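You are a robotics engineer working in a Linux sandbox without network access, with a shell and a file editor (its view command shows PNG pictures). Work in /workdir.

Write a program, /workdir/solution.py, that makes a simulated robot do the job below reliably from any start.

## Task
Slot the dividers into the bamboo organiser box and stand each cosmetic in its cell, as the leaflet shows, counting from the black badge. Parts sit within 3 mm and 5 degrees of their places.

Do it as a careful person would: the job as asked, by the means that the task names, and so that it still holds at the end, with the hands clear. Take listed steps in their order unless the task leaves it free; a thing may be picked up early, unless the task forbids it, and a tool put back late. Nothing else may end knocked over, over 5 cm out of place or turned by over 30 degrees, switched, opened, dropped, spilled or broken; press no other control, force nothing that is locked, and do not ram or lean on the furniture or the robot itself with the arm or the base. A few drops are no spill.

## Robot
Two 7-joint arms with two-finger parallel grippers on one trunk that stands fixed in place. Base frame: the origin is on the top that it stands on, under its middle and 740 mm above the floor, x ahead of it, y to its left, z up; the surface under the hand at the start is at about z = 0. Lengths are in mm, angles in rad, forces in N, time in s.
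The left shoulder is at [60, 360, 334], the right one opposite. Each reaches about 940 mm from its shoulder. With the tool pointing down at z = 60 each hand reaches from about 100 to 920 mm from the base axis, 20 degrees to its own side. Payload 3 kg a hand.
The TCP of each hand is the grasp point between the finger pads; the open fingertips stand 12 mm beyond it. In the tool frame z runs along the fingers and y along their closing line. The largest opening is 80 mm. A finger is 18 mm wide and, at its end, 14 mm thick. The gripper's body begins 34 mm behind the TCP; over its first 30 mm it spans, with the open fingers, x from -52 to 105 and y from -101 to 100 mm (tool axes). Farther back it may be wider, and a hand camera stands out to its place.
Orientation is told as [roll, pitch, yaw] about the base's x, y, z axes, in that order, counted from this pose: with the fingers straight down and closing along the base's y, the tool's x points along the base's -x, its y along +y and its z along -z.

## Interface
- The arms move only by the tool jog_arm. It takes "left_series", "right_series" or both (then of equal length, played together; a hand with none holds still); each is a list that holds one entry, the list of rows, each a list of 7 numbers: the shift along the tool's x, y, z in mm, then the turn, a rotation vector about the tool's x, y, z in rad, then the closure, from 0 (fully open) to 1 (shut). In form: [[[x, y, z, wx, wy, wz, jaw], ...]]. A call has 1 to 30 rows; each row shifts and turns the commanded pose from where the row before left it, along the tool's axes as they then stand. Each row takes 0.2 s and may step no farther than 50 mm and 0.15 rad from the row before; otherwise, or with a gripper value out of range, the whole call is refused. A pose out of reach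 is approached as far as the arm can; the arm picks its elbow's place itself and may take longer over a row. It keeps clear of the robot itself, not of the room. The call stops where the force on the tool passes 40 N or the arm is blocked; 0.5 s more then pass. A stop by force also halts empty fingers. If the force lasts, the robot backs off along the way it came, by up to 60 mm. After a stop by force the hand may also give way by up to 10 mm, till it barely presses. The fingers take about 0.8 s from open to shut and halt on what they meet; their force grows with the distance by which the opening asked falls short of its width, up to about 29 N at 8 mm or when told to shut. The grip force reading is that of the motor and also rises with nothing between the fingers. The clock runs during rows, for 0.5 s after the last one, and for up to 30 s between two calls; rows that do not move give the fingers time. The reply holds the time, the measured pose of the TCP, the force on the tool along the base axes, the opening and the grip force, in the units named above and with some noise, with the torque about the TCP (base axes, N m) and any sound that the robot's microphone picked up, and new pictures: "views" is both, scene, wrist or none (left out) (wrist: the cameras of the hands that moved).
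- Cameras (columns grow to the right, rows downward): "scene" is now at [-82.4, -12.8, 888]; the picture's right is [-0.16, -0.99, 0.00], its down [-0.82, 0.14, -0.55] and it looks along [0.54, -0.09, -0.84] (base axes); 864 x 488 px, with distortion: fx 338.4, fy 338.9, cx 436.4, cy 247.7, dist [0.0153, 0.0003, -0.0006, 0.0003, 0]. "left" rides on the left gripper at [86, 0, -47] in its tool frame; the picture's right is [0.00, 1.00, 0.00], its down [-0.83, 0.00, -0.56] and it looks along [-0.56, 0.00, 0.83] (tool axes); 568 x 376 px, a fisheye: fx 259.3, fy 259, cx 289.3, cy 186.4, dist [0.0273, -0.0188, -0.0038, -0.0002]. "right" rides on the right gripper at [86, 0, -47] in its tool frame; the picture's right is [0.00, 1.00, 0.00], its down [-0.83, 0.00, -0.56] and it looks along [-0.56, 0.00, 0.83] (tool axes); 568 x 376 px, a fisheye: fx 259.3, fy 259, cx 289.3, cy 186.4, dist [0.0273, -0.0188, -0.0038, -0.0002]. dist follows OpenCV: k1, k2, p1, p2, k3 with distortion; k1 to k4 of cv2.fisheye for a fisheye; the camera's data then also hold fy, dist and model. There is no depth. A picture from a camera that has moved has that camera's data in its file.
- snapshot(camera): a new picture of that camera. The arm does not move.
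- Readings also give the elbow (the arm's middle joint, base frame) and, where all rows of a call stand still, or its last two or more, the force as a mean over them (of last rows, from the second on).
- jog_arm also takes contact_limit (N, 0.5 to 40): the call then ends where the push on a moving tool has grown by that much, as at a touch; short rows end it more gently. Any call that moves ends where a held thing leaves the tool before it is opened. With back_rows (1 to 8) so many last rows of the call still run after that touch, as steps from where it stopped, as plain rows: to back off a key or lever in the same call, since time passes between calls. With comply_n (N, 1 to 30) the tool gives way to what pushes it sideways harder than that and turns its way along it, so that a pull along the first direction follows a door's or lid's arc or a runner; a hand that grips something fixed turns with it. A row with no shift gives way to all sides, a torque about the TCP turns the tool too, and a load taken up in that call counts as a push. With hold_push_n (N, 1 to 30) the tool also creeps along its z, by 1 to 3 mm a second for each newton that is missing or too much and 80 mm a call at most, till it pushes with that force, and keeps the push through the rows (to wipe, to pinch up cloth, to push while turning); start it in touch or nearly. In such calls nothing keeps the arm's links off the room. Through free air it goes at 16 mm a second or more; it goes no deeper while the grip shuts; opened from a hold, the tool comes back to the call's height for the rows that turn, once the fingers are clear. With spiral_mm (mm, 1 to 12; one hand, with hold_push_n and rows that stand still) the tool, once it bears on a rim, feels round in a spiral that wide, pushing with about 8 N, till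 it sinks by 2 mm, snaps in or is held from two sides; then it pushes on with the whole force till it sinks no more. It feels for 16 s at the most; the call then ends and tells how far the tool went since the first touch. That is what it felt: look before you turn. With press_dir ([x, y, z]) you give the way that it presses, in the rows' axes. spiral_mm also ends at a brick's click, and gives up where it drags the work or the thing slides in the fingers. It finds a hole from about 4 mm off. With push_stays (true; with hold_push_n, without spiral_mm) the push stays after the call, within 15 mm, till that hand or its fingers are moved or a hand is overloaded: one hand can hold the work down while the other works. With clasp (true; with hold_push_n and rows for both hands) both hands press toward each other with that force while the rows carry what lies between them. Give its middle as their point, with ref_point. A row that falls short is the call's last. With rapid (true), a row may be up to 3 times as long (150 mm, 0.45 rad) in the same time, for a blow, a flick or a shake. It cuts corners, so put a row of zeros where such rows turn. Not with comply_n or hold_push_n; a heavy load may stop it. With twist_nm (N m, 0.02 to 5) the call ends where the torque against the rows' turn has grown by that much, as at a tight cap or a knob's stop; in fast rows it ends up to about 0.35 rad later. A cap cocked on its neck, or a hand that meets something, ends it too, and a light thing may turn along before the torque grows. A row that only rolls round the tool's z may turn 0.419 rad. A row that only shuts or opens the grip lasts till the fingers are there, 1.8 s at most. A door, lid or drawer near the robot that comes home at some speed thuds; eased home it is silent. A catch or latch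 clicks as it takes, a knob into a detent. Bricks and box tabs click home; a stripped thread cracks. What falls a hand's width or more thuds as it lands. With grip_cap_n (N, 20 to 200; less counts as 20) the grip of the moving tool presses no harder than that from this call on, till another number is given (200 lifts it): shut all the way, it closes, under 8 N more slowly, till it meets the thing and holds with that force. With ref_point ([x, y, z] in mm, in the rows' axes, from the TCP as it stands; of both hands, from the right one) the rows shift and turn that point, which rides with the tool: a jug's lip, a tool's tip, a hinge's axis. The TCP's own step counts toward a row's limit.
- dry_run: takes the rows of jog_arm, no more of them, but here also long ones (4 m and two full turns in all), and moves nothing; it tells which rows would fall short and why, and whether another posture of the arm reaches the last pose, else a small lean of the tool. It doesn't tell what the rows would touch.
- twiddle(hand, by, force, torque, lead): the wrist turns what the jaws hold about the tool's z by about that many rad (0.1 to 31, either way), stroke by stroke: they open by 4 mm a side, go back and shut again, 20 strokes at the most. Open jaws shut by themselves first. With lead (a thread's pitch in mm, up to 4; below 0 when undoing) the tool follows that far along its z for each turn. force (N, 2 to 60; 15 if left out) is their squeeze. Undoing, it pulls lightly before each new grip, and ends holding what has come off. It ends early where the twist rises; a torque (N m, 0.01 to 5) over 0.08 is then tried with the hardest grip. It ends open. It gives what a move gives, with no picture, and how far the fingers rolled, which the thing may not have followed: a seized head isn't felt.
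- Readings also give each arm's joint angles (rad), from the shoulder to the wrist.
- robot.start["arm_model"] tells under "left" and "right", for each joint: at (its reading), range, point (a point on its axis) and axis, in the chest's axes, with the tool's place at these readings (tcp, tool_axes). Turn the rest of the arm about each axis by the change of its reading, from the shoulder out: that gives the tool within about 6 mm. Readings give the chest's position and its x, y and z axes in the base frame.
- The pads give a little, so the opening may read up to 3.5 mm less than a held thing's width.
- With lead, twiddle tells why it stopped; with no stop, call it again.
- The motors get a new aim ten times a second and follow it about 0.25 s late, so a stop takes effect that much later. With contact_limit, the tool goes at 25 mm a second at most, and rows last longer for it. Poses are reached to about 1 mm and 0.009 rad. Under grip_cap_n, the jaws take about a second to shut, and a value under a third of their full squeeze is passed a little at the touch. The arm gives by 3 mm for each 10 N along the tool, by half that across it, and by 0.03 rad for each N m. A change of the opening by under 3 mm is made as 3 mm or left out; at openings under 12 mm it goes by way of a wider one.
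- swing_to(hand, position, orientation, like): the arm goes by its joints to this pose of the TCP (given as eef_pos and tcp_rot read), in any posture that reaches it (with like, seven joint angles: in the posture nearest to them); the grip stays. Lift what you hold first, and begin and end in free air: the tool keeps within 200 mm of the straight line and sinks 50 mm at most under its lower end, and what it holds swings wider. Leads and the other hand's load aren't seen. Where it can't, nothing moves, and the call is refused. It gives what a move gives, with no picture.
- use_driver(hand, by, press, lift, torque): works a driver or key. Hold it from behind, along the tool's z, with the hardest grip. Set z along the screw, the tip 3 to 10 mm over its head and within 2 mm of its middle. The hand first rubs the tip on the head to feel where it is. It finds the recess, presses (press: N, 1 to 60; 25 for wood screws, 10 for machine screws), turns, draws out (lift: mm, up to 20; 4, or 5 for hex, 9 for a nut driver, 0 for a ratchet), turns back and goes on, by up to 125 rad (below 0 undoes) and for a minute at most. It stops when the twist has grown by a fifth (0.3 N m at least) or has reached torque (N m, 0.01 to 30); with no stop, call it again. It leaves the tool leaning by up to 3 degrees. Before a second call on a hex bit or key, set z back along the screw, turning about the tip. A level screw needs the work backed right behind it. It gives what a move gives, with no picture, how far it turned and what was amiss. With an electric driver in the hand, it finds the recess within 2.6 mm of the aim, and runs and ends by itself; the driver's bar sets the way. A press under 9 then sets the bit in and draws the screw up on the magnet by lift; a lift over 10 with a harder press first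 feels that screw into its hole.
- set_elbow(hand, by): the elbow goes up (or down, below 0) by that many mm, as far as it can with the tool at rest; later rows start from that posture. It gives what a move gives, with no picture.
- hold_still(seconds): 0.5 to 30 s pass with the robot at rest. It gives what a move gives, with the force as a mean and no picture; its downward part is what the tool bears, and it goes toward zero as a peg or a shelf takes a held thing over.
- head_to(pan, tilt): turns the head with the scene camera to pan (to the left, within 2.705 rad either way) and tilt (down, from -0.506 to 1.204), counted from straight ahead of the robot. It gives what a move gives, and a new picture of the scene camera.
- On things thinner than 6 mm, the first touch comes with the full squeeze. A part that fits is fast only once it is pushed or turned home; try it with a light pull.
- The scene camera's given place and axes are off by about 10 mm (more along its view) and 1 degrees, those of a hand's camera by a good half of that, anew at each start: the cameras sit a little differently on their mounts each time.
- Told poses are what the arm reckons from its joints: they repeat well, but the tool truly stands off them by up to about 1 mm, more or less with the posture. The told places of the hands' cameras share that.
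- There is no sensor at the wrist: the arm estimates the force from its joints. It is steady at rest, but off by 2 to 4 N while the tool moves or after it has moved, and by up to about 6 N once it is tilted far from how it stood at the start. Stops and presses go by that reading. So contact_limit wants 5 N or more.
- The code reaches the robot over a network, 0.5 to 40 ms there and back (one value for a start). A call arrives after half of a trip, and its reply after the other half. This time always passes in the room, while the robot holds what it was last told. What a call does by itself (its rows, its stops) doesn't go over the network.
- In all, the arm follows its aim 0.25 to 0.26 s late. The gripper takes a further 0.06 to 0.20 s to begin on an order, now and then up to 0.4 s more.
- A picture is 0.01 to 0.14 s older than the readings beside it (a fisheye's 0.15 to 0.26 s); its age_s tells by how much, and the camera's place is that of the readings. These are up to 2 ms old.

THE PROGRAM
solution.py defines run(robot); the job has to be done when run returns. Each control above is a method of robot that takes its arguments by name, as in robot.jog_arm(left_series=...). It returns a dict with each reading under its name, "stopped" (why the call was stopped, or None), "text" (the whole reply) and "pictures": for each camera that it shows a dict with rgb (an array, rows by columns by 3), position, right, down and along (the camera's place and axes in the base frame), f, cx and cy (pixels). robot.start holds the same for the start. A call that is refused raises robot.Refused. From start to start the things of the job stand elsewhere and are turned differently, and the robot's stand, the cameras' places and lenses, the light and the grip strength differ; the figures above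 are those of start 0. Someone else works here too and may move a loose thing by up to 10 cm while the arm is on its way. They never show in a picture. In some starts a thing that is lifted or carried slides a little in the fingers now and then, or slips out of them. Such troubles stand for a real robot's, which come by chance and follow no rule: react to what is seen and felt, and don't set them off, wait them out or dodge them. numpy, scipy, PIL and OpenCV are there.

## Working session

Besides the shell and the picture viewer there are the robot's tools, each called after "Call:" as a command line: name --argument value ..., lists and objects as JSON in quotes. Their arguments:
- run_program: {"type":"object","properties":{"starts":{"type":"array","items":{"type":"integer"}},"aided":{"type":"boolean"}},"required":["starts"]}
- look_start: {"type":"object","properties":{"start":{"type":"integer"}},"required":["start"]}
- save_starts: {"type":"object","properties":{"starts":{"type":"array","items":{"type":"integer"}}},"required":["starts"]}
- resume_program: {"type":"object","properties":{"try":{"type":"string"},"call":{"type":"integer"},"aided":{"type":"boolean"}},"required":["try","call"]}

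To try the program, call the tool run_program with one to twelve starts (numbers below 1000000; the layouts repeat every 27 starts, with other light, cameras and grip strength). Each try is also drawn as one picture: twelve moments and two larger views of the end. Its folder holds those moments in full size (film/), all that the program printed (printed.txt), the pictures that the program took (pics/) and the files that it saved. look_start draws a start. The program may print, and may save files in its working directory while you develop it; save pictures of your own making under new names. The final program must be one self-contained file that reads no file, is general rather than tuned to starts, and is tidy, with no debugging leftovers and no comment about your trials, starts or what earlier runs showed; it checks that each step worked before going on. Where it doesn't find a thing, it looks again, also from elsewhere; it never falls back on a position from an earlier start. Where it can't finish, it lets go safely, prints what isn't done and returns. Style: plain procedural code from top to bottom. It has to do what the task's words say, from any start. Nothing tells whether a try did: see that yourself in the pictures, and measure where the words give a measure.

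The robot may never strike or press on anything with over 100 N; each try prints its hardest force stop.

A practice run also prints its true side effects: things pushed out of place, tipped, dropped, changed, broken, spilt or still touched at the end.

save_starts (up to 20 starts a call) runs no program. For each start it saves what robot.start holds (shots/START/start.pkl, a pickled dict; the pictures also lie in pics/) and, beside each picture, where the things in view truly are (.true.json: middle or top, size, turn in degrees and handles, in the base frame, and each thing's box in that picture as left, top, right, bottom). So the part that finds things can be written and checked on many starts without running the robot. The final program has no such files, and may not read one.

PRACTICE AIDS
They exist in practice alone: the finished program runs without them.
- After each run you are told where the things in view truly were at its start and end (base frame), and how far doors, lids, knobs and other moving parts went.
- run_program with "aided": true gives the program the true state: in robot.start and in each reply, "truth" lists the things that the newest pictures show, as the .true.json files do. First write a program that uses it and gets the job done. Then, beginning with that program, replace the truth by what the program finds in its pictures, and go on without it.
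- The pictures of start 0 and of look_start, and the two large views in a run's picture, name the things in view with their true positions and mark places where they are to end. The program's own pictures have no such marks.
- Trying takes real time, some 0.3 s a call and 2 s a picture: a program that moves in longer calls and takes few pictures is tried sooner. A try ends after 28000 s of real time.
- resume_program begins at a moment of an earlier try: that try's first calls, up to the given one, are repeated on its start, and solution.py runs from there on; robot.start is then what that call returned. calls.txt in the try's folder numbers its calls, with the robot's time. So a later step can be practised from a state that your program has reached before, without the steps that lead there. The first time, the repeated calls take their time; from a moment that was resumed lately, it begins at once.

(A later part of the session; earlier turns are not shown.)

```bash
cd /workdir && cat src/c_search.py src/d_motion.py
```

```text
# ---------------------------------------------------------------- finding parts

def label_share(views, points, labels):
    """For each point, the share of the views showing it in which it has its label."""
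    hits = count = 0
    for view in views:
        seen, valid = labels_at(view, points)
        hits, count = hits + (valid & (seen & labels > 0)), count + valid
    return hits / np.maximum(count, min(len(views), 3))


def on_mat(job, points, margin):
    return (np.abs(into(job.mat, points)[..., :2]) < job.mat_half + margin).all(-1)


def over_box(job, points, margin=0):
    return (np.abs(into(job.box.pose, points)[..., :2]) < np.add(BOX_OUTER, margin)).all(-1)


def taken(job, points, part, margin):
    """Which points lie within a known thing other than the part."""
    within = np.zeros(len(points), bool)
    for thing in others(job, part):
        local = into(thing.pose, points)[:, None]
        within |= ((local > thing.blocks[:, 0] - margin) & (local < thing.blocks[:, 1] + margin)).all(2).any(1)
    return within


def foot_of(part, frame):
    return out_of(frame, part.edges[:, :3])[:, 2].min()


def floor_at(job, points):
    """The height of the table, the mat or the box's floor under these points."""
    return job.level + np.where(over_box(job, points), BOX_HEIGHT - BOX_DEPTH, -8.0 * ~on_mat(job, points, 0))


def is_upright(part):
    return part.pose is not None and tilt_of(part.pose) < 0.07


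def discount_table(job, views):
    """The table is pale too, so beside the mat only what is much brighter counts as white."""
    angles = np.arange(120) * np.pi / 60
    border = np.clip(1.5 * np.c_[np.cos(angles), np.sin(angles), 0 * angles], -1, 1)
    edge, table = (out_of(job.mat, border * (*(job.mat_half + margin), 0)) for margin in (-3, 18))
    for view in views:
        values = colours_at(view, table[None])[0].max(1)[labels_at(view, table)[1]]
        if len(values):
            beside = cv2.fillPoly(np.ones(view.valid.shape), [np.int32(project(view, edge))], 0) > 0
            view.labels[beside & (view.image.max(-1) < 1.17 * np.median(values))] &= ~np.uint16(LABELS["white"])


def guess_poses(job, views, part, near=None):
    """A few rough poses at which the part would cover pixels of its colours in all views:
    standing or lying anywhere, or in any attitude near a given place."""
    half = job.mat_half + (70 if part.kind in DIVIDERS else 150)
    grid = out_of(job.mat, block_points((*-half, 3), (*half, 63), 6))
    if near is not None:
        grid = grid[np.linalg.norm((grid - near)[:, :2], axis=1) < 110]
    grid = grid[label_share(views, grid, LABELS[part.colour]) > 0.25]
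    grid = grid[~taken(job, grid, part, 3)]
    if not len(grid):
        return []
    _, patch, crowd = np.unique(grid[:, :2] // 40, axis=0, return_inverse=True, return_counts=True)
    weight = label_share(views, grid, LABELS[part.colour]) ** 6 / np.sqrt(crowd[patch.ravel()] + 10)
    dice, count = job.dice, 4000
    skin = dice.choice(part.skin, 48, replace=False)
    halo = skin[:16, :3] + 9 * skin[:16, 3:6] + 9 * unit(skin[:16, :3] / part.blocks.max((0, 1)))
    probes, labels = np.vstack([skin[:, :3] - 2 * skin[:, 3:6], halo]), np.r_[skin[:, 6], skin[:16, 6]].astype(int)

    def rate(places, turns):
        points = places[:, None] + probes @ turns.transpose(0, 2, 1)
        share = label_share(views, points, labels)
        return (share * (points[..., 2] > floor_at(job, points) - 2))[:, :48].mean(1) - 0.7 * share[:, 48:].mean(1)

    angles = dice.uniform((-np.pi, -0.6, -np.pi), (np.pi, 0.6, np.pi), (count, 3))
    resting, lying = dice.random(count) < (1 if near is None else 0.3), dice.random(count) < 0.5
    angles[resting, 0], angles[resting, 1] = lying[resting] * np.pi / 2, 0
    turns = Rotation.from_euler("xyz", angles).as_matrix()
    anchors = dice.choice(part.skin[part.skin[:, 6] == LABELS[part.colour], :3], count) * (0.4, 0.4, 1)
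    places = dice.choice(grid, count, p=weight / weight.sum()) - (turns @ anchors[..., None])[..., 0]
    places[resting, 2] = (floor_at(job, places) + np.where(lying, *part.blocks.max((0, 1))[1:]))[resting]
    scores = rate(places, turns)
    for stride, kept in zip(np.geomspace(8, 0.7, 50), np.geomspace(400, 60, 50).astype(int)):
        best = np.argsort(-scores)[:kept]
        places, turns, scores, resting = places[best], turns[best], scores[best], resting[best]
        steps = dice.normal(0, stride, (kept, 3, 2)) * (dice.random((kept, 3, 2)) < 0.4)
        steps[:, 0] *= 3 if part.kind in DIVIDERS else 1
        steps = turns @ steps
        steps[resting] *= [(1, 0), (1, 0), (0, 1)]
        new_places, new_turns = places + steps[..., 0], Rotation.from_rotvec(steps[..., 1] / 35).as_matrix() @ turns
        new_scores = rate(new_places, new_turns)
        better = new_scores >= scores
        places[better], turns[better], scores[better] = new_places[better], new_turns[better], new_scores[better]
    guesses = []
    for i in np.argsort(-scores):
        if all(np.linalg.norm(places[i] - guess[:3, 3]) > (20 if near is None else 5) for guess in guesses):
            guesses.append(pose(places[i], Rotation.from_matrix(turns[i]).as_rotvec()))
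    return guesses[:6]


def right_way_up(job, views, part, frame):
    """Of a divider's pose and the same upside down, the one whose notches show in the pictures."""
    _, _, notches, side, _ = DIVIDERS[part.kind]
    probes = np.array([[(x + aside, 0, side * z) for aside in (0, -9, 9)] for x in notches for z in (5, 8, 11, 14)])

    def notch_contrast(candidate):
        contrast = [0.0]
        for view in views:
            points = out_of(candidate, probes + (0, np.sign(into(candidate, view.pose[:3, 3])[1]), 0))
            colours = colours_at(view, points)[in_sight(job, view, points[:, 0], part)]
            if abs(unit(into(candidate, view.pose[:3, 3]))[1]) > 0.3:
                contrast += list(np.linalg.norm(colours[:, 1:] - colours[:, :1], axis=2).min(1))
        return np.median(contrast)

    return max((frame, frame @ pose(turn=(np.pi, 0, 0))), key=lambda candidate: (
        notch_contrast(candidate) + 0.03 * candidate[2, 2]))


def at_rest(job, part, frame):
    """The nearest pose in which the part stands, on either end, or lies flat on the floor."""
    standing = abs(frame[2, 2]) > 0.7
    axis = frame[:3, 2] if standing else frame[:3, 1]
    if not standing and part.kind in PROFILES:
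        axis = unit(UP - frame[:3, 2] * frame[2, 2])
    axis = axis * np.sign(axis[2])
    frame = shifted(frame, np.r_[0, 0, 0, unit(np.cross(axis, UP)) * np.arccos(min(axis[2], 1))])
    return pose(UP * (floor_at(job, frame[:3, 3]) - foot_of(part, frame))) @ frame


def refit(job, views, part, frame, spread, reaches=(6, 4, 3, 2, 2)):
    """Fits a part to the views. Gives the confidence in the fit, from 0 to 1, and the pose."""
    frame, match = fit(job, views, part, frame, spread, reaches)
    if part.kind in DIVIDERS:
        frame = right_way_up(job, views, part, frame)
    core = out_of(frame, part.skin[:, :3] - 2 * part.skin[:, 3:6])
    buried = np.mean(taken(job, core, part, 0.5) | (core[:, 2] < floor_at(job, core) - 1))
    return match * (likeness(job, views, part, frame) or 0) * max(1 - 3 * buried, 0), frame


def surest(fits):
    return max(fits, key=lambda found: found[0])


def find_ends(job, views, part, confidence, frame):
    """A divider's long edges also match when it is shifted lengthwise, so this tries such shifts."""
    shifts = range(-40, 41, 8) if part.kind in DIVIDERS and confidence > 0.12 else ()
    return surest([(confidence, frame),
                   *(refit(job, views, part, frame @ pose((x, 0, 0)), ON_TABLE) for x in shifts)])


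def best_fit(job, views, part, guesses):
    """The best fit near any of the guesses, with a leaning toward poses at rest."""
    def freely(start):
        confidence, frame = refit(job, views, part, start, ANY_WAY, (10, 7, 5, 4, 3, 2, 2))
        return 0.88 * confidence, frame

    rolls = np.arange(4 if part.kind in DIVIDERS else 1) * np.pi / 4
    fits = [(0.0, None)]
    for guess in guesses:
        fits.append(surest(freely(guess @ pose(turn=(roll, 0, 0))) for roll in rolls))
        fits.append(freely(fits[-1][1]))
        fits += [refit(job, views, part, at_rest(job, part, start), ON_TABLE) for start in (guess, fits[-1][1])]
    return find_ends(job, views, part, *surest(fits))


def candidates(job, views, part):
    """Where the part may stand or lie, as pairs of confidence and pose."""
    def nearest(frame):
        return sorted(views, key=lambda view: np.linalg.norm(view.pose[:3, 3] - frame[:3, 3]))[:5]

    fits = [refit(job, nearest(guess), part, guess, ON_TABLE) for guess in guess_poses(job, views, part)]
    if fits:
        fits.append(find_ends(job, nearest(surest(fits)[1]), part, *surest(fits)))
    return [(confidence * newness(job, part, frame), frame) for confidence, frame in fits]


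def newness(job, part, frame):
    """Discounts a look-alike beside the mat that has been lying there all along."""
    if on_mat(job, frame[:3, 3], -8):
        return 1.0
    return max(1 - 2 * (likeness(job, job.first_views, part, frame) or 0), 0.3)


# ---------------------------------------------------------------- moving the arms

def new_camera(hand=None):
    return SimpleNamespace(mount=np.eye(4), gain=np.full(3, 1 / 140, np.float32), hand=hand)


def new_arm(reply, name, side):
    hand = new_thing("hand", None, hand_blocks(30), hand_skin(36), [])
    hand.pose = told_pose(reply, name)
    return SimpleNamespace(
        name=name, side=side, shoulder=np.array([60.0, 360.0 * side, 334.0]), hand=hand,
        camera=new_camera(hand), aim=hand.pose, gap=80.0, opening=reply[name + "_finger_gap"],
        swivel=0.0, twisted=False, load=None, grip=None, held_opening=0.0,
        rest=tool_pose((380, 620 * side, 370), 0), parked=False)


def told_pose(reply, name):
    turn = Rotation.from_euler("xyz", reply[name + "_tcp_rot"]).as_rotvec()
    return pose(reply[name + "_eef_pos"], turn) @ POINT_DOWN


def take_readings(job, reply):
    for arm in job.arms:
        arm.hand.pose, arm.opening = told_pose(reply, arm.name), reply[arm.name + "_finger_gap"]
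        joints = np.abs(reply[arm.name + "_joint angles"])
        arm.swivel, arm.twisted = joints[2], joints[2] > 1.2 or joints[4] > 2
        if arm.load:
            arm.load.pose = arm.hand.pose @ arm.grip


def lose(part):
    part.last_seen, part.pose, part.placed = part.pose[:3, 3], None, False


def check_loads(job):
    for arm in job.arms:
        if arm.load and arm.opening < 0.5 * arm.held_opening:
            part, arm.load = arm.load, None
            lose(part)
            raise RuntimeError(f"the {name_of(part)} slipped out of the fingers")


def partner(job, arm):
    return job.arms[arm is job.arms[0]]


def arms_for(job, place):
    """Both arms, first the one that is neither folded nor stretched at that place."""
    return sorted(job.arms, key=lambda arm: abs(np.linalg.norm((place - arm.shoulder)[:2]) - 470))


def easy_yaw(arm, place):
    """The hand's yaw at which the last joint is in the middle of its range."""
    ahead, aside, _ = place - arm.shoulder
    return np.arctan2(aside, ahead) - arm.side * np.pi / 4


def to_numbers(arm, frame):
    """A tool pose as place, lean (a rotation vector) and yaw within the last joint's range."""
    lean = unit(np.cross(-UP, frame[:3, 2])) * (np.pi - tilt_of(frame))
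    yaw, easy = yaw_of(pose(turn=-lean) @ frame @ POINT_DOWN), easy_yaw(arm, frame[:3, 3])
    return np.r_[frame[:3, 3], lean, easy + wrapped(yaw - easy)]


def wrist_distance(arm, frame):
    wrist, along = backed(frame, 207)[:3, 3] - arm.shoulder, frame[:3, 2]
    return np.linalg.norm(wrist - 88 * unit(wrist - along * (wrist @ along)))


def within_range(arm, frame):
    """Whether a pose leaves the elbow and the last joint well short of their stops."""
    twist = to_numbers(arm, frame)[6] - easy_yaw(arm, frame[:3, 3])
    return 238 < wrist_distance(arm, frame) < 690 and abs(twist) < 2.75


def path_through(arm, frames, step, turn):
    path = [frames[0]]
    for start, end in itertools.pairwise(to_numbers(arm, frame) for frame in frames):
        change = end - start
        count = max(np.linalg.norm(change[:3]) / step, (np.linalg.norm(change[3:6]) + abs(change[6])) / turn)
        for numbers in np.linspace(start, end, int(count) + 2)[1:]:
            path.append(pose(numbers[:3], numbers[3:6]) @ tool_pose((0, 0, 0), numbers[6]))
    return path


def series(arm, path):
    steps = [between(*pair) for pair in itertools.pairwise(path)]
    rows = [np.r_[step[:3, 3], turn_of(step), 1 - arm.gap / 80].tolist() for step in steps]
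    return {arm.name + "_series": [rows]}


def raise_elbow(job, arm):
    """The elbow wanders sideways as the hand moves, and would end at the joints' stops."""
    if arm.swivel > 0.5:
        take_readings(job, job.robot.set_elbow(hand=arm.name, by=300))


def move(job, arm, *frames, gap=None, step=35, turn=0.14, touch=None):
    """Moves the hand through the given poses. With `touch` (N) it stops at a contact, and tells
    whether it did. Any other stop, a pose not reached or a lost load is an error."""
    arm.gap = arm.gap if gap is None else gap
    path = path_through(arm, [arm.aim, *frames], step, turn)
    path.append(path[-1])
    options = {"contact_limit": touch} if touch else {}
    for first in range(0, len(path) - 1, 30):
        piece = path[first:first + 31]
        reply = job.robot.jog_arm(**series(arm, piece), **options)
        take_readings(job, reply)
        arm.parked = False
        miss = between(piece[-1], arm.hand.pose)
        astray = bool(reply["stopped"]) or np.linalg.norm(miss[:3, 3]) > 6 or np.linalg.norm(turn_of(miss)) > 0.06
        arm.aim = arm.hand.pose if astray else piece[-1] @ pose(0.3 * miss[:3, 3], 0.3 * turn_of(miss))
        check_loads(job)
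        if astray and not touch:
            raise RuntimeError(f"the {arm.name} hand did not get to its aim: {reply['stopped']}")
        if astray:
            return True
        if not touch:
            raise_elbow(job, arm)
    return False


def raised(frame, height):
    return pose(UP * height) @ frame


def backed(frame, distance):
    return frame @ pose(-UP * distance)


def skin_of(things):
    return np.vstack([out_of(thing.pose, thing.skin[:, :3]) for thing in things] + [np.empty((0, 3))])


def room(points, frame, blocks, enough=30.0):
    """The least distance from the points to the blocks at this pose; below 0 where they overlap."""
    local = into(frame, points)
    local = local[((local > blocks.min((0, 1)) - enough) & (local < blocks.max((0, 1)) + enough)).all(1)]
    for low, high in blocks:
        beyond = np.maximum(low - local, local - high)
        beyond = beyond[(beyond[:, 0] < enough) & (beyond[:, 1] < enough) & (beyond[:, 2] < enough)]
        distances = np.linalg.norm(np.maximum(beyond, 0), axis=1) + np.minimum(beyond.max(1), 0)
        enough = distances.min(initial=enough)
    return enough


def lowest(frame, blocks):
    return frame[2, 3] + (blocks * frame[2, :3]).min(1).sum(1).min()


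def obstacles(job, *left_out):
    """Points on all known things but the hands and the given ones."""
    return skin_of(others(job, *left_out, *(arm.hand for arm in job.arms)))


def is_free(job, arm, points, frame, margin):
    bodies = [(frame, hand_blocks(max(arm.gap, arm.opening)))]
    if arm.load:
        bodies.append((frame @ arm.grip, arm.load.blocks))
    return all(room(points, *body, margin) >= margin and lowest(*body) > job.level + margin for body in bodies)


def way_up(arm, frame, rise, height):
    """The corners of a way up to a height. A leaning hand first rises and then comes to point down,
    since the wrist would flip over if it leaned far up or went from one lean to another."""
    if frame[2, 2] < -0.975:
        return [raised(frame, height - frame[2, 3])]
    return [raised(frame, rise), tool_pose((*frame[:2, 3], height), to_numbers(arm, frame)[6])]


def route(job, arm, goal):
    """The poses that lead up, over everything on the way, and down to a goal; none if it is barred."""
    points = skin_of(others(job, arm.hand, arm.load))
    for rise in range(0, 300, 12):
        height = max(arm.aim[2, 3], goal[2, 3]) + rise
        corners = way_up(arm, arm.aim, rise, height) + way_up(arm, goal, rise, height)[::-1]
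        if all(is_free(job, arm, points, frame, 11) for frame in path_through(arm, corners, 18, 0.18)):
            return [*corners, goal]
    return []


def can_reach(job, arm, goal, *further):
    frames = route(job, arm, goal) if all(within_range(arm, frame) for frame in (goal, *further)) else []
    if not frames or any(wrist_distance(arm, frame) > 700 for frame in frames[1:]):
        return False
    path = path_through(arm, [arm.aim, *frames, *further], 200, 0.6)
    try:
        return "fall short" not in job.robot.dry_run(**series(arm, path))["text"]
    except job.robot.Refused:
        return False


def travel(job, arm, goal, gap=None):
    if goal is not arm.rest:
        park(job, partner(job, arm))
    frames = route(job, arm, goal)
    if not frames:
        raise RuntimeError(f"no free way for the {arm.name} hand")
    move(job, arm, *frames, gap=gap)


def park(job, arm):
    """Takes an empty hand out of the way, by a swing of the joints if its arm has got twisted."""
    if arm.parked or arm.load:
        return
    if not arm.twisted or arm.aim[2, 3] < job.level + 150 or can_reach(job, arm, arm.rest):
        travel(job, arm, arm.rest)
    if arm.twisted:
        with contextlib.suppress(job.robot.Refused):
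            take_readings(job, job.robot.swing_to(
                hand=arm.name, position=arm.rest[:3, 3].tolist(), orientation=[0, 0, 0], like=REST_POSTURE))
        arm.aim = arm.hand.pose
        travel(job, arm, arm.rest)
    arm.parked = True


def snap(job, arm):
    take_readings(job, job.robot.hold_still(seconds=0.7))
    return new_view(job.robot.snapshot(camera=arm.name)["pictures"][arm.name], arm.camera)


def look(job, target, yaw, pitch, distance, arms=None, roll=0.0, aside=0.0):
    """Aims a hand camera at a point. Gives a list with that view, or none if no hand gets there."""
    frame = tool_pose(target, yaw, pitch, roll) @ pose((0, aside, 0) - EYE - distance * SIGHT)
    for arm in arms or arms_for(job, target):
        idle_hands = [other.hand for other in job.arms if not other.load]
        if is_free(job, arm, skin_of(others(job, *idle_hands)), frame, 20):
            park(job, partner(job, arm))
            if can_reach(job, arm, frame):
                travel(job, arm, frame, gap=60)
                return [snap(job, arm)]
    return []
```

```bash
cd /workdir && cat src/e_setup.py src/f_watch.py
```

```text
# ---------------------------------------------------------------- the mat, the box and the leaflet

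def table_grid(height, step):
    return lattice(np.arange(0, 1000, step), np.arange(-750, 750, step), [height])[:, :, 0]


def spot_mat(job, views):
    """Finds the mat. Its frame has x along its length and y toward the robot."""
    grid = table_grid(job.level, 4)
    mask = ndimage.binary_opening(label_share(views, grid, LABELS["mat"]) > 0.4, iterations=2)
    patches, count = ndimage.label(ndimage.binary_dilation(mask, iterations=3))
    if not count:
        return False
    largest = mask & (patches == np.bincount(patches[mask]).argmax())
    middle, size, angle = cv2.minAreaRect(grid[largest][:, :2].astype(np.float32))
    if min(size) < 200:
        return False
    yaw = (np.radians(angle) + (size[0] < size[1]) * np.pi / 2) % np.pi
    job.mat, job.mat_half = pose((*middle, job.level), (0, 0, yaw)), np.sort(size)[::-1] / 2
    return True


def spot_box(job, views):
    """The rough pose of the box: a bamboo-coloured frame with no bamboo round it."""
    step = 3
    grid = table_grid(job.level + BOX_HEIGHT, step)
    bamboo = count = 0
    for view in views:
        colours, valid = colours_at(view, grid), labels_at(view, grid)[1]
        warmth = (colours[..., 1] - colours[..., 2]) / (np.abs(colours).mean(-1) + 0.05)
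        bamboo, count = bamboo + valid * np.clip((warmth - 0.08) / 0.12, 0, 1), count + valid
    bamboo = bamboo / np.maximum(count, 1)
    window = lattice(*[np.arange(-120, 121, step)] * 2, [0])[:, :, 0]
    best, frame = 0.4, None
    for yaw in np.arange(0, np.pi, 0.05):
        beyond = (np.abs(into(pose(turn=(0, 0, yaw)), window)[..., :2]) - BOX_OUTER).max(-1)
        wall, outside = (beyond > -9) & (beyond <= 0), (beyond > 0) & (beyond < 10)
        score = cv2.filter2D(bamboo, -1, wall / wall.sum() - outside / outside.sum()) * on_mat(job, grid, 40)
        if score.max() > best:
            best, frame = score.max(), pose(grid.reshape(-1, 3)[score.argmax()], (0, 0, yaw))
    return frame


def find_workplace(job):
    """Finds the mat and the box with the head camera, or else with the hand cameras."""
    for arm in job.arms:
        park(job, arm)
    for pan, tilt in ((None, None), (0, 1.0), (0.5, 0.95), (-0.5, 0.95)):
        reply = job.robot.snapshot(camera="scene") if pan is None else job.robot.head_to(pan=pan, tilt=tilt)
        views = [new_view(reply["pictures"]["scene"], new_camera())]
        job.box.pose = spot_box(job, views) if spot_mat(job, views) else None
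        if job.box.pose is not None:
            return
    views = [view for y in (-250, 0, 250) for x in (420, 580)
             for view in look(job, np.array([x, y, job.level]), 0, 0.25, 420)]
    job.box.pose = spot_box(job, views) if views and spot_mat(job, views) else None
    if job.box.pose is None:
        raise RuntimeError("the box was not found")


def calibrate(job, arm):
    """Learns how the hand's camera sits from views all round the box."""
    box = job.box
    for attempt in range(3):
        easy = easy_yaw(arm, box.pose[:3, 3]) + 0.2 * attempt
        views = look(job, box.pose[:3, 3], easy - 1.6, 0.3, 240 + 40 * attempt, [arm])
        rough = spot_box(job, views) if views else None
        if rough is None:
            find_workplace(job)
            continue
        box.pose = rough
        for turn, pitch, distance, roll, aside in ((-1.4, 0, 150, 0, 0), (-0.7, 0, 190, 0.3, -70),
                                                   (0, 0.5, 190, -0.3, 70), (0.3, 0.1, 190, 0, 110),
                                                   (0.8, 0.1, 190, 0, -110), (1.6, 0, 150, 0, 0)):
            views += look(job, rough[:3, 3], easy + turn, pitch, distance, [arm], roll, aside)
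        fit_mount(job, views, arm.camera)
        if len(views) >= 4 and all(fit(job, [view], box, box.pose, FIXED, [2])[1] > 0.7 for view in views):
            return box.pose[2, 3]
        arm.camera.mount, box.pose = np.eye(4), rough
    raise RuntimeError(f"the {arm.name} camera could not be calibrated")


def find_badge(job):
    """Turns the box's frame so that the badge is on its -y wall."""
    box = job.box
    for pitch, turn in ((-0.2, 0), (-0.35, 0.4), (-0.1, -0.4), (0, 0)):
        contrast = {}
        for side in (-1, 1):
            wall = out_of(box.pose, lattice(np.arange(-50, 51, 2), [side * BOX_OUTER[1]], [-23, -20, -17])[:, 0])
            middle, flanks = np.abs(np.arange(-50, 51, 2)) < 20, np.abs(np.arange(-50, 51, 2)) > 28
            for view in look(job, wall.mean((0, 1)), yaw_of(box.pose) - side * np.pi / 2 + turn, pitch, 210):
                colours = colours_at(view, wall).mean(1)
                warmth, visible = colours[:, 1] - colours[:, 2], in_sight(job, view, wall[:, 1], box)
                if min((visible & middle).sum(), (visible & flanks).sum()) > 4:
                    contrast[side] = 1 - np.median(warmth[visible & middle]) / max(
                        np.median(warmth[visible & flanks]), 0.02)
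        marked = [side for side in (-1, 1) if contrast.get(side, 0.45) > contrast.get(-side, 0.45) + 0.3]
        if marked:
            box.pose = box.pose @ pose(turn=(0, 0, np.pi * (marked[0] > 0)))
            return
    raise RuntimeError("the badge was not found")


def match_cells(colours):
    """Gives each cosmetic its cell from the plan's colours by cell, radius (mm) and angle, or None."""
    middle, ring, floor = (np.median(zone, axis=(1, 2)) for zone in
                           (colours[:, :6], colours[:, 10:13], colours[:, 18:21, 4::8]))
    contrast = np.linalg.norm(np.log((middle + 0.05) / (floor + 0.05)), axis=1)
    capped = np.ptp(middle, axis=1) < 0.5 * np.ptp(ring, axis=1)
    hue, saturation = hue_and_saturation(np.where(capped[:, None], ring, middle)[None])
    costs = np.vstack([np.abs(hue - np.mean(HUES[colour][:2])) + 30 * np.abs(saturation - np.mean(HUES[colour][2:]))
                       + 50 * (capped != (kind == "varnish")) + 200 * np.maximum(0.3 - contrast, 0)
                       for kind, colour in KIT])
    rows, cells = optimize.linear_sum_assignment(costs)
    if costs[rows, cells].max() > 40 or np.delete(contrast, cells).max() > contrast[cells].min():
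        return None
    return [CELLS[cell] for cell in cells]


def read_plan(view, sheet):
    """Looks near the given plane for the drawing of the box from above, which has the badge's
    wall at the bottom. Gives the cell of each cosmetic and the drawing's corners, or None."""
    step = 0.6
    grid = out_of(sheet, lattice(np.arange(-450, 450, step), np.arange(330, -60, -step), [0])[:, :, 0])
    grid = grid.transpose(1, 0, 2)
    image, valid = np.maximum(colours_at(view, grid), 0), labels_at(view, grid)[1]
    saturation = hue_and_saturation(cv2.GaussianBlur(image, (0, 0), 1))[1]
    target = np.float32([(-1, 1), (1, 1), (1, -1), (-1, -1)]) * np.float32(BOX_OUTER)
    angles = np.arange(32) * np.pi / 16
    discs = np.array(CELLS)[:, None, None] + np.arange(21)[:, None, None] * np.c_[np.cos(angles), np.sin(angles)]
    for least in (0.28, 0.34, 0.22, 0.4, 0.46):
        ink = cv2.morphologyEx(np.uint8((saturation > least) & valid), cv2.MORPH_CLOSE, np.ones((5, 5)))
        ink = cv2.morphologyEx(ink, cv2.MORPH_OPEN, np.ones((5, 5)))
        for contour in cv2.findContours(ink, cv2.RETR_LIST, cv2.CHAIN_APPROX_NONE)[0]:
            corners = quadrilateral(contour[:, 0]) if 2000 < cv2.contourArea(contour) * step ** 2 < 16000 else None
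            if corners is None:
                continue
            warp = cv2.getPerspectiveTransform(target, corners)
            pixels = cv2.perspectiveTransform(discs.reshape(len(CELLS), -1, 2), warp).astype(np.float32)
            plan = match_cells(cv2.remap(image, pixels, None, cv2.INTER_LINEAR).reshape(*discs.shape[:3], 3))
            if plan:
                return plan, out_of(sheet, np.c_[corners * (step, -step) + (-450, 330), np.zeros(4)])
    return None


def quadrilateral(contour):
    """The corners of a contour with four straight sides, clockwise from the top left, or None."""
    rough = contour[[np.argmax(contour @ way) for way in ((-1, -1), (1, -1), (1, 1), (-1, 1))]]
    lines, straight = [], 0
    for start, end in zip(rough, np.roll(rough, -1, axis=0)):
        near = contour[np.abs((contour - start) @ (unit(end - start)[::-1] * (1, -1))) < 4]
        along_x, along_y, x, y = cv2.fitLine(near.astype(np.float32), cv2.DIST_L1, 0, 0.01, 0.01).ravel()
        lines.append((along_y, -along_x, along_x * y - along_y * x))
        straight += len(near)
    corners = np.cross(np.roll(lines, 1, axis=0), lines)
    if straight < 0.75 * len(contour) or np.abs(corners[:, 2]).min() < 0.8:
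        return None
    return (corners[:, :2] / corners[:, 2:]).astype(np.float32)


def crossing(eyes, points):
    """The point nearest to the rays from the eyes through the points."""
    across = [np.eye(3) - np.outer(ray, ray) for ray in unit(np.array(points) - eyes)]
    return np.linalg.solve(sum(across), sum(matrix @ eye for matrix, eye in zip(across, eyes)))


def read_leaflet(job):
    """Looks along the mat's edges for the leaflet and reads its plan, until two views agree."""
    for side, share in itertools.product((1, -1), (0.4, 0, -0.4, 0.75, -0.75)):
        edge = job.mat @ pose((0, side * (job.mat_half[1] + 30), 0), (0, 0, np.pi * (side < 0)))
        sheet, facing = edge @ pose(turn=(1.03, 0, 0)), yaw_of(edge) + np.pi / 2
        first = look(job, out_of(sheet, (share * job.mat_half[0], 90, 0)), facing, -0.45, 280)
        seen = read_plan(first[0], sheet) if first else None
        if not seen:
            continue
        readings = []
        for turn in (-0.3, 0.3, 0, -0.15, 0.15):
            for view in look(job, seen[1].mean(0), facing + turn, -0.45, 200):
                plan, corners = read_plan(view, sheet) or (None, None)
                readings.append((plan, view.pose[:3, 3], corners))
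                _, eyes, outlines = zip(*[reading for reading in readings if reading[0] == plan])
                if plan and len(eyes) == 2:
                    add_leaflet(job, np.array([crossing(np.array(eyes), pair) for pair in zip(*outlines)]))
                    return plan
    raise RuntimeError("the leaflet could not be read")


def add_leaflet(job, corners):
    """Makes an obstacle of the sheet that has its plan at these corners."""
    along = (corners[1] + corners[2] - corners[0] - corners[3]) * (1, 1, 0)
    slope = np.arcsin(unit(corners[0] + corners[1] - corners[2] - corners[3])[2])
    frame = pose(corners.mean(0), (0, 0, np.arctan2(along[1], along[0]))) @ pose(turn=(slope, 0, 0))
    job.fixtures.append(new_obstacle("leaflet", (-380, -75, -4), (70, 255, 8), 12, frame))


def overview(job, turn=0.0):
    """Pictures of the whole mat from over both of its long edges."""
    views = []
    for share, side in ((0.25, -1), (0.7, -1), (0.7, 1), (0.25, 1), (-0.2, 1), (-0.65, 1), (-0.65, -1), (-0.2, -1)):
        target = out_of(job.mat, (share * job.mat_half[0], 20 * side, 20))
        views += look(job, target, yaw_of(job.mat) - side * np.pi / 2 + turn, -0.1, 290)
    return views


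# ---------------------------------------------------------------- keeping track of things

def close_views(job, place, yaw=0.0, distance=190):
    """Pictures of a place from four sides."""
    easy = easy_yaw(arms_for(job, place)[0], place)
    yaws = sorted(yaw + np.arange(4) * np.pi / 2, key=lambda angle: wrapped(angle - easy))
    return [view for angle in yaws
            for view in look(job, place, angle, -0.15, distance) or look(job, place, angle, 0.15, distance + 30)]


def track_box(job, views, start=None):
    """Follows the box, and the parts in it, to where the pictures show it."""
    box = job.box
    frame, match = fit(job, views, box, box.pose if start is None else start, ON_TABLE)
    if match < 0.5:
        return False
    for part in job.parts:
        if part.placed:
            part.pose = frame @ between(box.pose, part.pose)
    box.pose = frame
    return True


def find_box_again(job, views):
    rough = spot_box(job, views)
    if rough is not None:
        rough = rough @ pose(turn=(0, 0, np.pi * (rough[:3, 0] @ job.box.pose[:3, 0] < 0)))
    if rough is None or not track_box(job, views, rough):
        raise RuntimeError("the box was not found again")
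    if not any(part.placed for part in job.parts):
        find_badge(job)


def locate(job, views, part):
    """Finds a part in the overview, and looks from close by unless it plainly stands there."""
    found = []
    for _ in range(4):
        found = sorted(found + candidates(job, views, part), key=lambda candidate: -candidate[0])
        if found and found[0][0] > SURE and tilt_of(found[0][1]) < 0.07:
            part.pose = found[0][1]
            return
    hints = [(0.1, job.box.pose)] + ([] if part.last_seen is None else [(LIKELY, pose(part.last_seen))])
    best, visited = LIKELY, []
    for _, hint in sorted(found + hints, key=lambda candidate: -candidate[0]):
        place = np.array([*hint[:2, 3], job.level + 20])
        if best > SURE or len(visited) > 3 or any(np.linalg.norm(place - earlier) < 50 for earlier in visited):
            continue
        visited.append(place)
        near = close_views(job, place)
        discount_table(job, near)
        guesses = [hint, *guess_poses(job, near, part, place)] if len(near) > 1 else []
        if guesses and part.goal is not None and over_box(job, place):
            guesses.append(job.box.pose @ part.goal)
        confidence, frame = best_fit(job, near, part, guesses)
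        if confidence > best and confidence * newness(job, part, frame) > best:
            best, part.pose = confidence, frame


def survey(job):
    """Looks over the whole mat and finds whatever is not where it was."""
    views = overview(job, job.dice.uniform(-0.25, 0.25))
    if not views or not track_box(job, views):
        find_box_again(job, views)
    if not job.first_views:
        job.first_views = views
        spot_mat(job, views)
    discount_table(job, views)
    for part in job.parts:
        if part.pose is not None and not part.placed:
            if refit(job, views, part, part.pose, FIXED, [2])[0] < LIKELY:
                lose(part)
    for part in reversed(job.parts):
        if part.pose is None and part.tries < MOST_TRIES:
            locate(job, views, part)


def check_surroundings(job, view):
    """Raises an error if the picture shows that something is no longer where it was."""
    for thing in (job.box, *job.parts):
        if thing.pose is None or thing.placed or any(thing is arm.load for arm in job.arms):
            continue
        points = out_of(thing.pose, thing.edges[::3, :3])
        if np.linalg.norm(points[0] - view.pose[:3, 3]) < 280 and in_sight(job, view, points, thing).mean() > 0.8:
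            if thing is job.box:
                there = fit(job, [view], thing, thing.pose, ON_TABLE, (4, 2))[1] > 0.35
            else:
                there = (likeness(job, [view], thing, thing.pose) or 1) > 0.12
            if not there and thing.doubted < 3:
                thing.doubted += 1
                raise RuntimeError(f"the {name_of(thing)} is not where it was")


def add_holders(job):
    """Makes obstacles of the little blocks in which the dividers stand."""
    for part in job.parts:
        if part.kind in DIVIDERS and is_upright(part):
            job.fixtures += [new_obstacle("holder", (x - 5, y - 2.5, -18), (x + 5, y + 2.5, -6), 4, part.pose)
                             for x in (-41, 41) for y in (-5.5, 5.5)]


def misplacement(job, part):
    """How far a part is from its place, as a share of what is allowed."""
    error = between(job.box.pose @ part.goal, part.pose)
    return max(np.linalg.norm(error[:3, 3]) / 3.0, tilt_of(error) / np.radians(5))


def confirm(job, views, part):
    """Checks in the pictures whether a part that was let go at its place sits there."""
    seat = job.box.pose @ part.goal
    if part.kind in DIVIDERS:
        part.pose, match = fit(job, views, part, seat, IN_SLOT if len(views) > 1 else FIXED, (3, 2, 2), seat[:3, :3])
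        return match > 0.5 and misplacement(job, part) < 1
    confidence, part.pose = refit(job, views, part, seat, ON_TABLE, (10, 6, 4, 2, 2))
    return confidence > LIKELY and misplacement(job, part) < 0.7


def inspect(job, parts):
    """Looks at the box from all sides and notes which of these parts sit in their places."""
    box = job.box
    views = close_views(job, box.pose[:3, 3] + 15 * UP, yaw_of(box.pose) + 0.45, 200)
    if not views or not track_box(job, views):
        raise RuntimeError("the box is not where it was")
    for view in views:
        frame, match = fit(job, [view], box, box.pose, ON_TABLE, (3, 2, 2))
        if match > 0.5:
            view.pose = box.pose @ between(frame, view.pose)
    for part in parts:
        part.placed = confirm(job, views, part)
```

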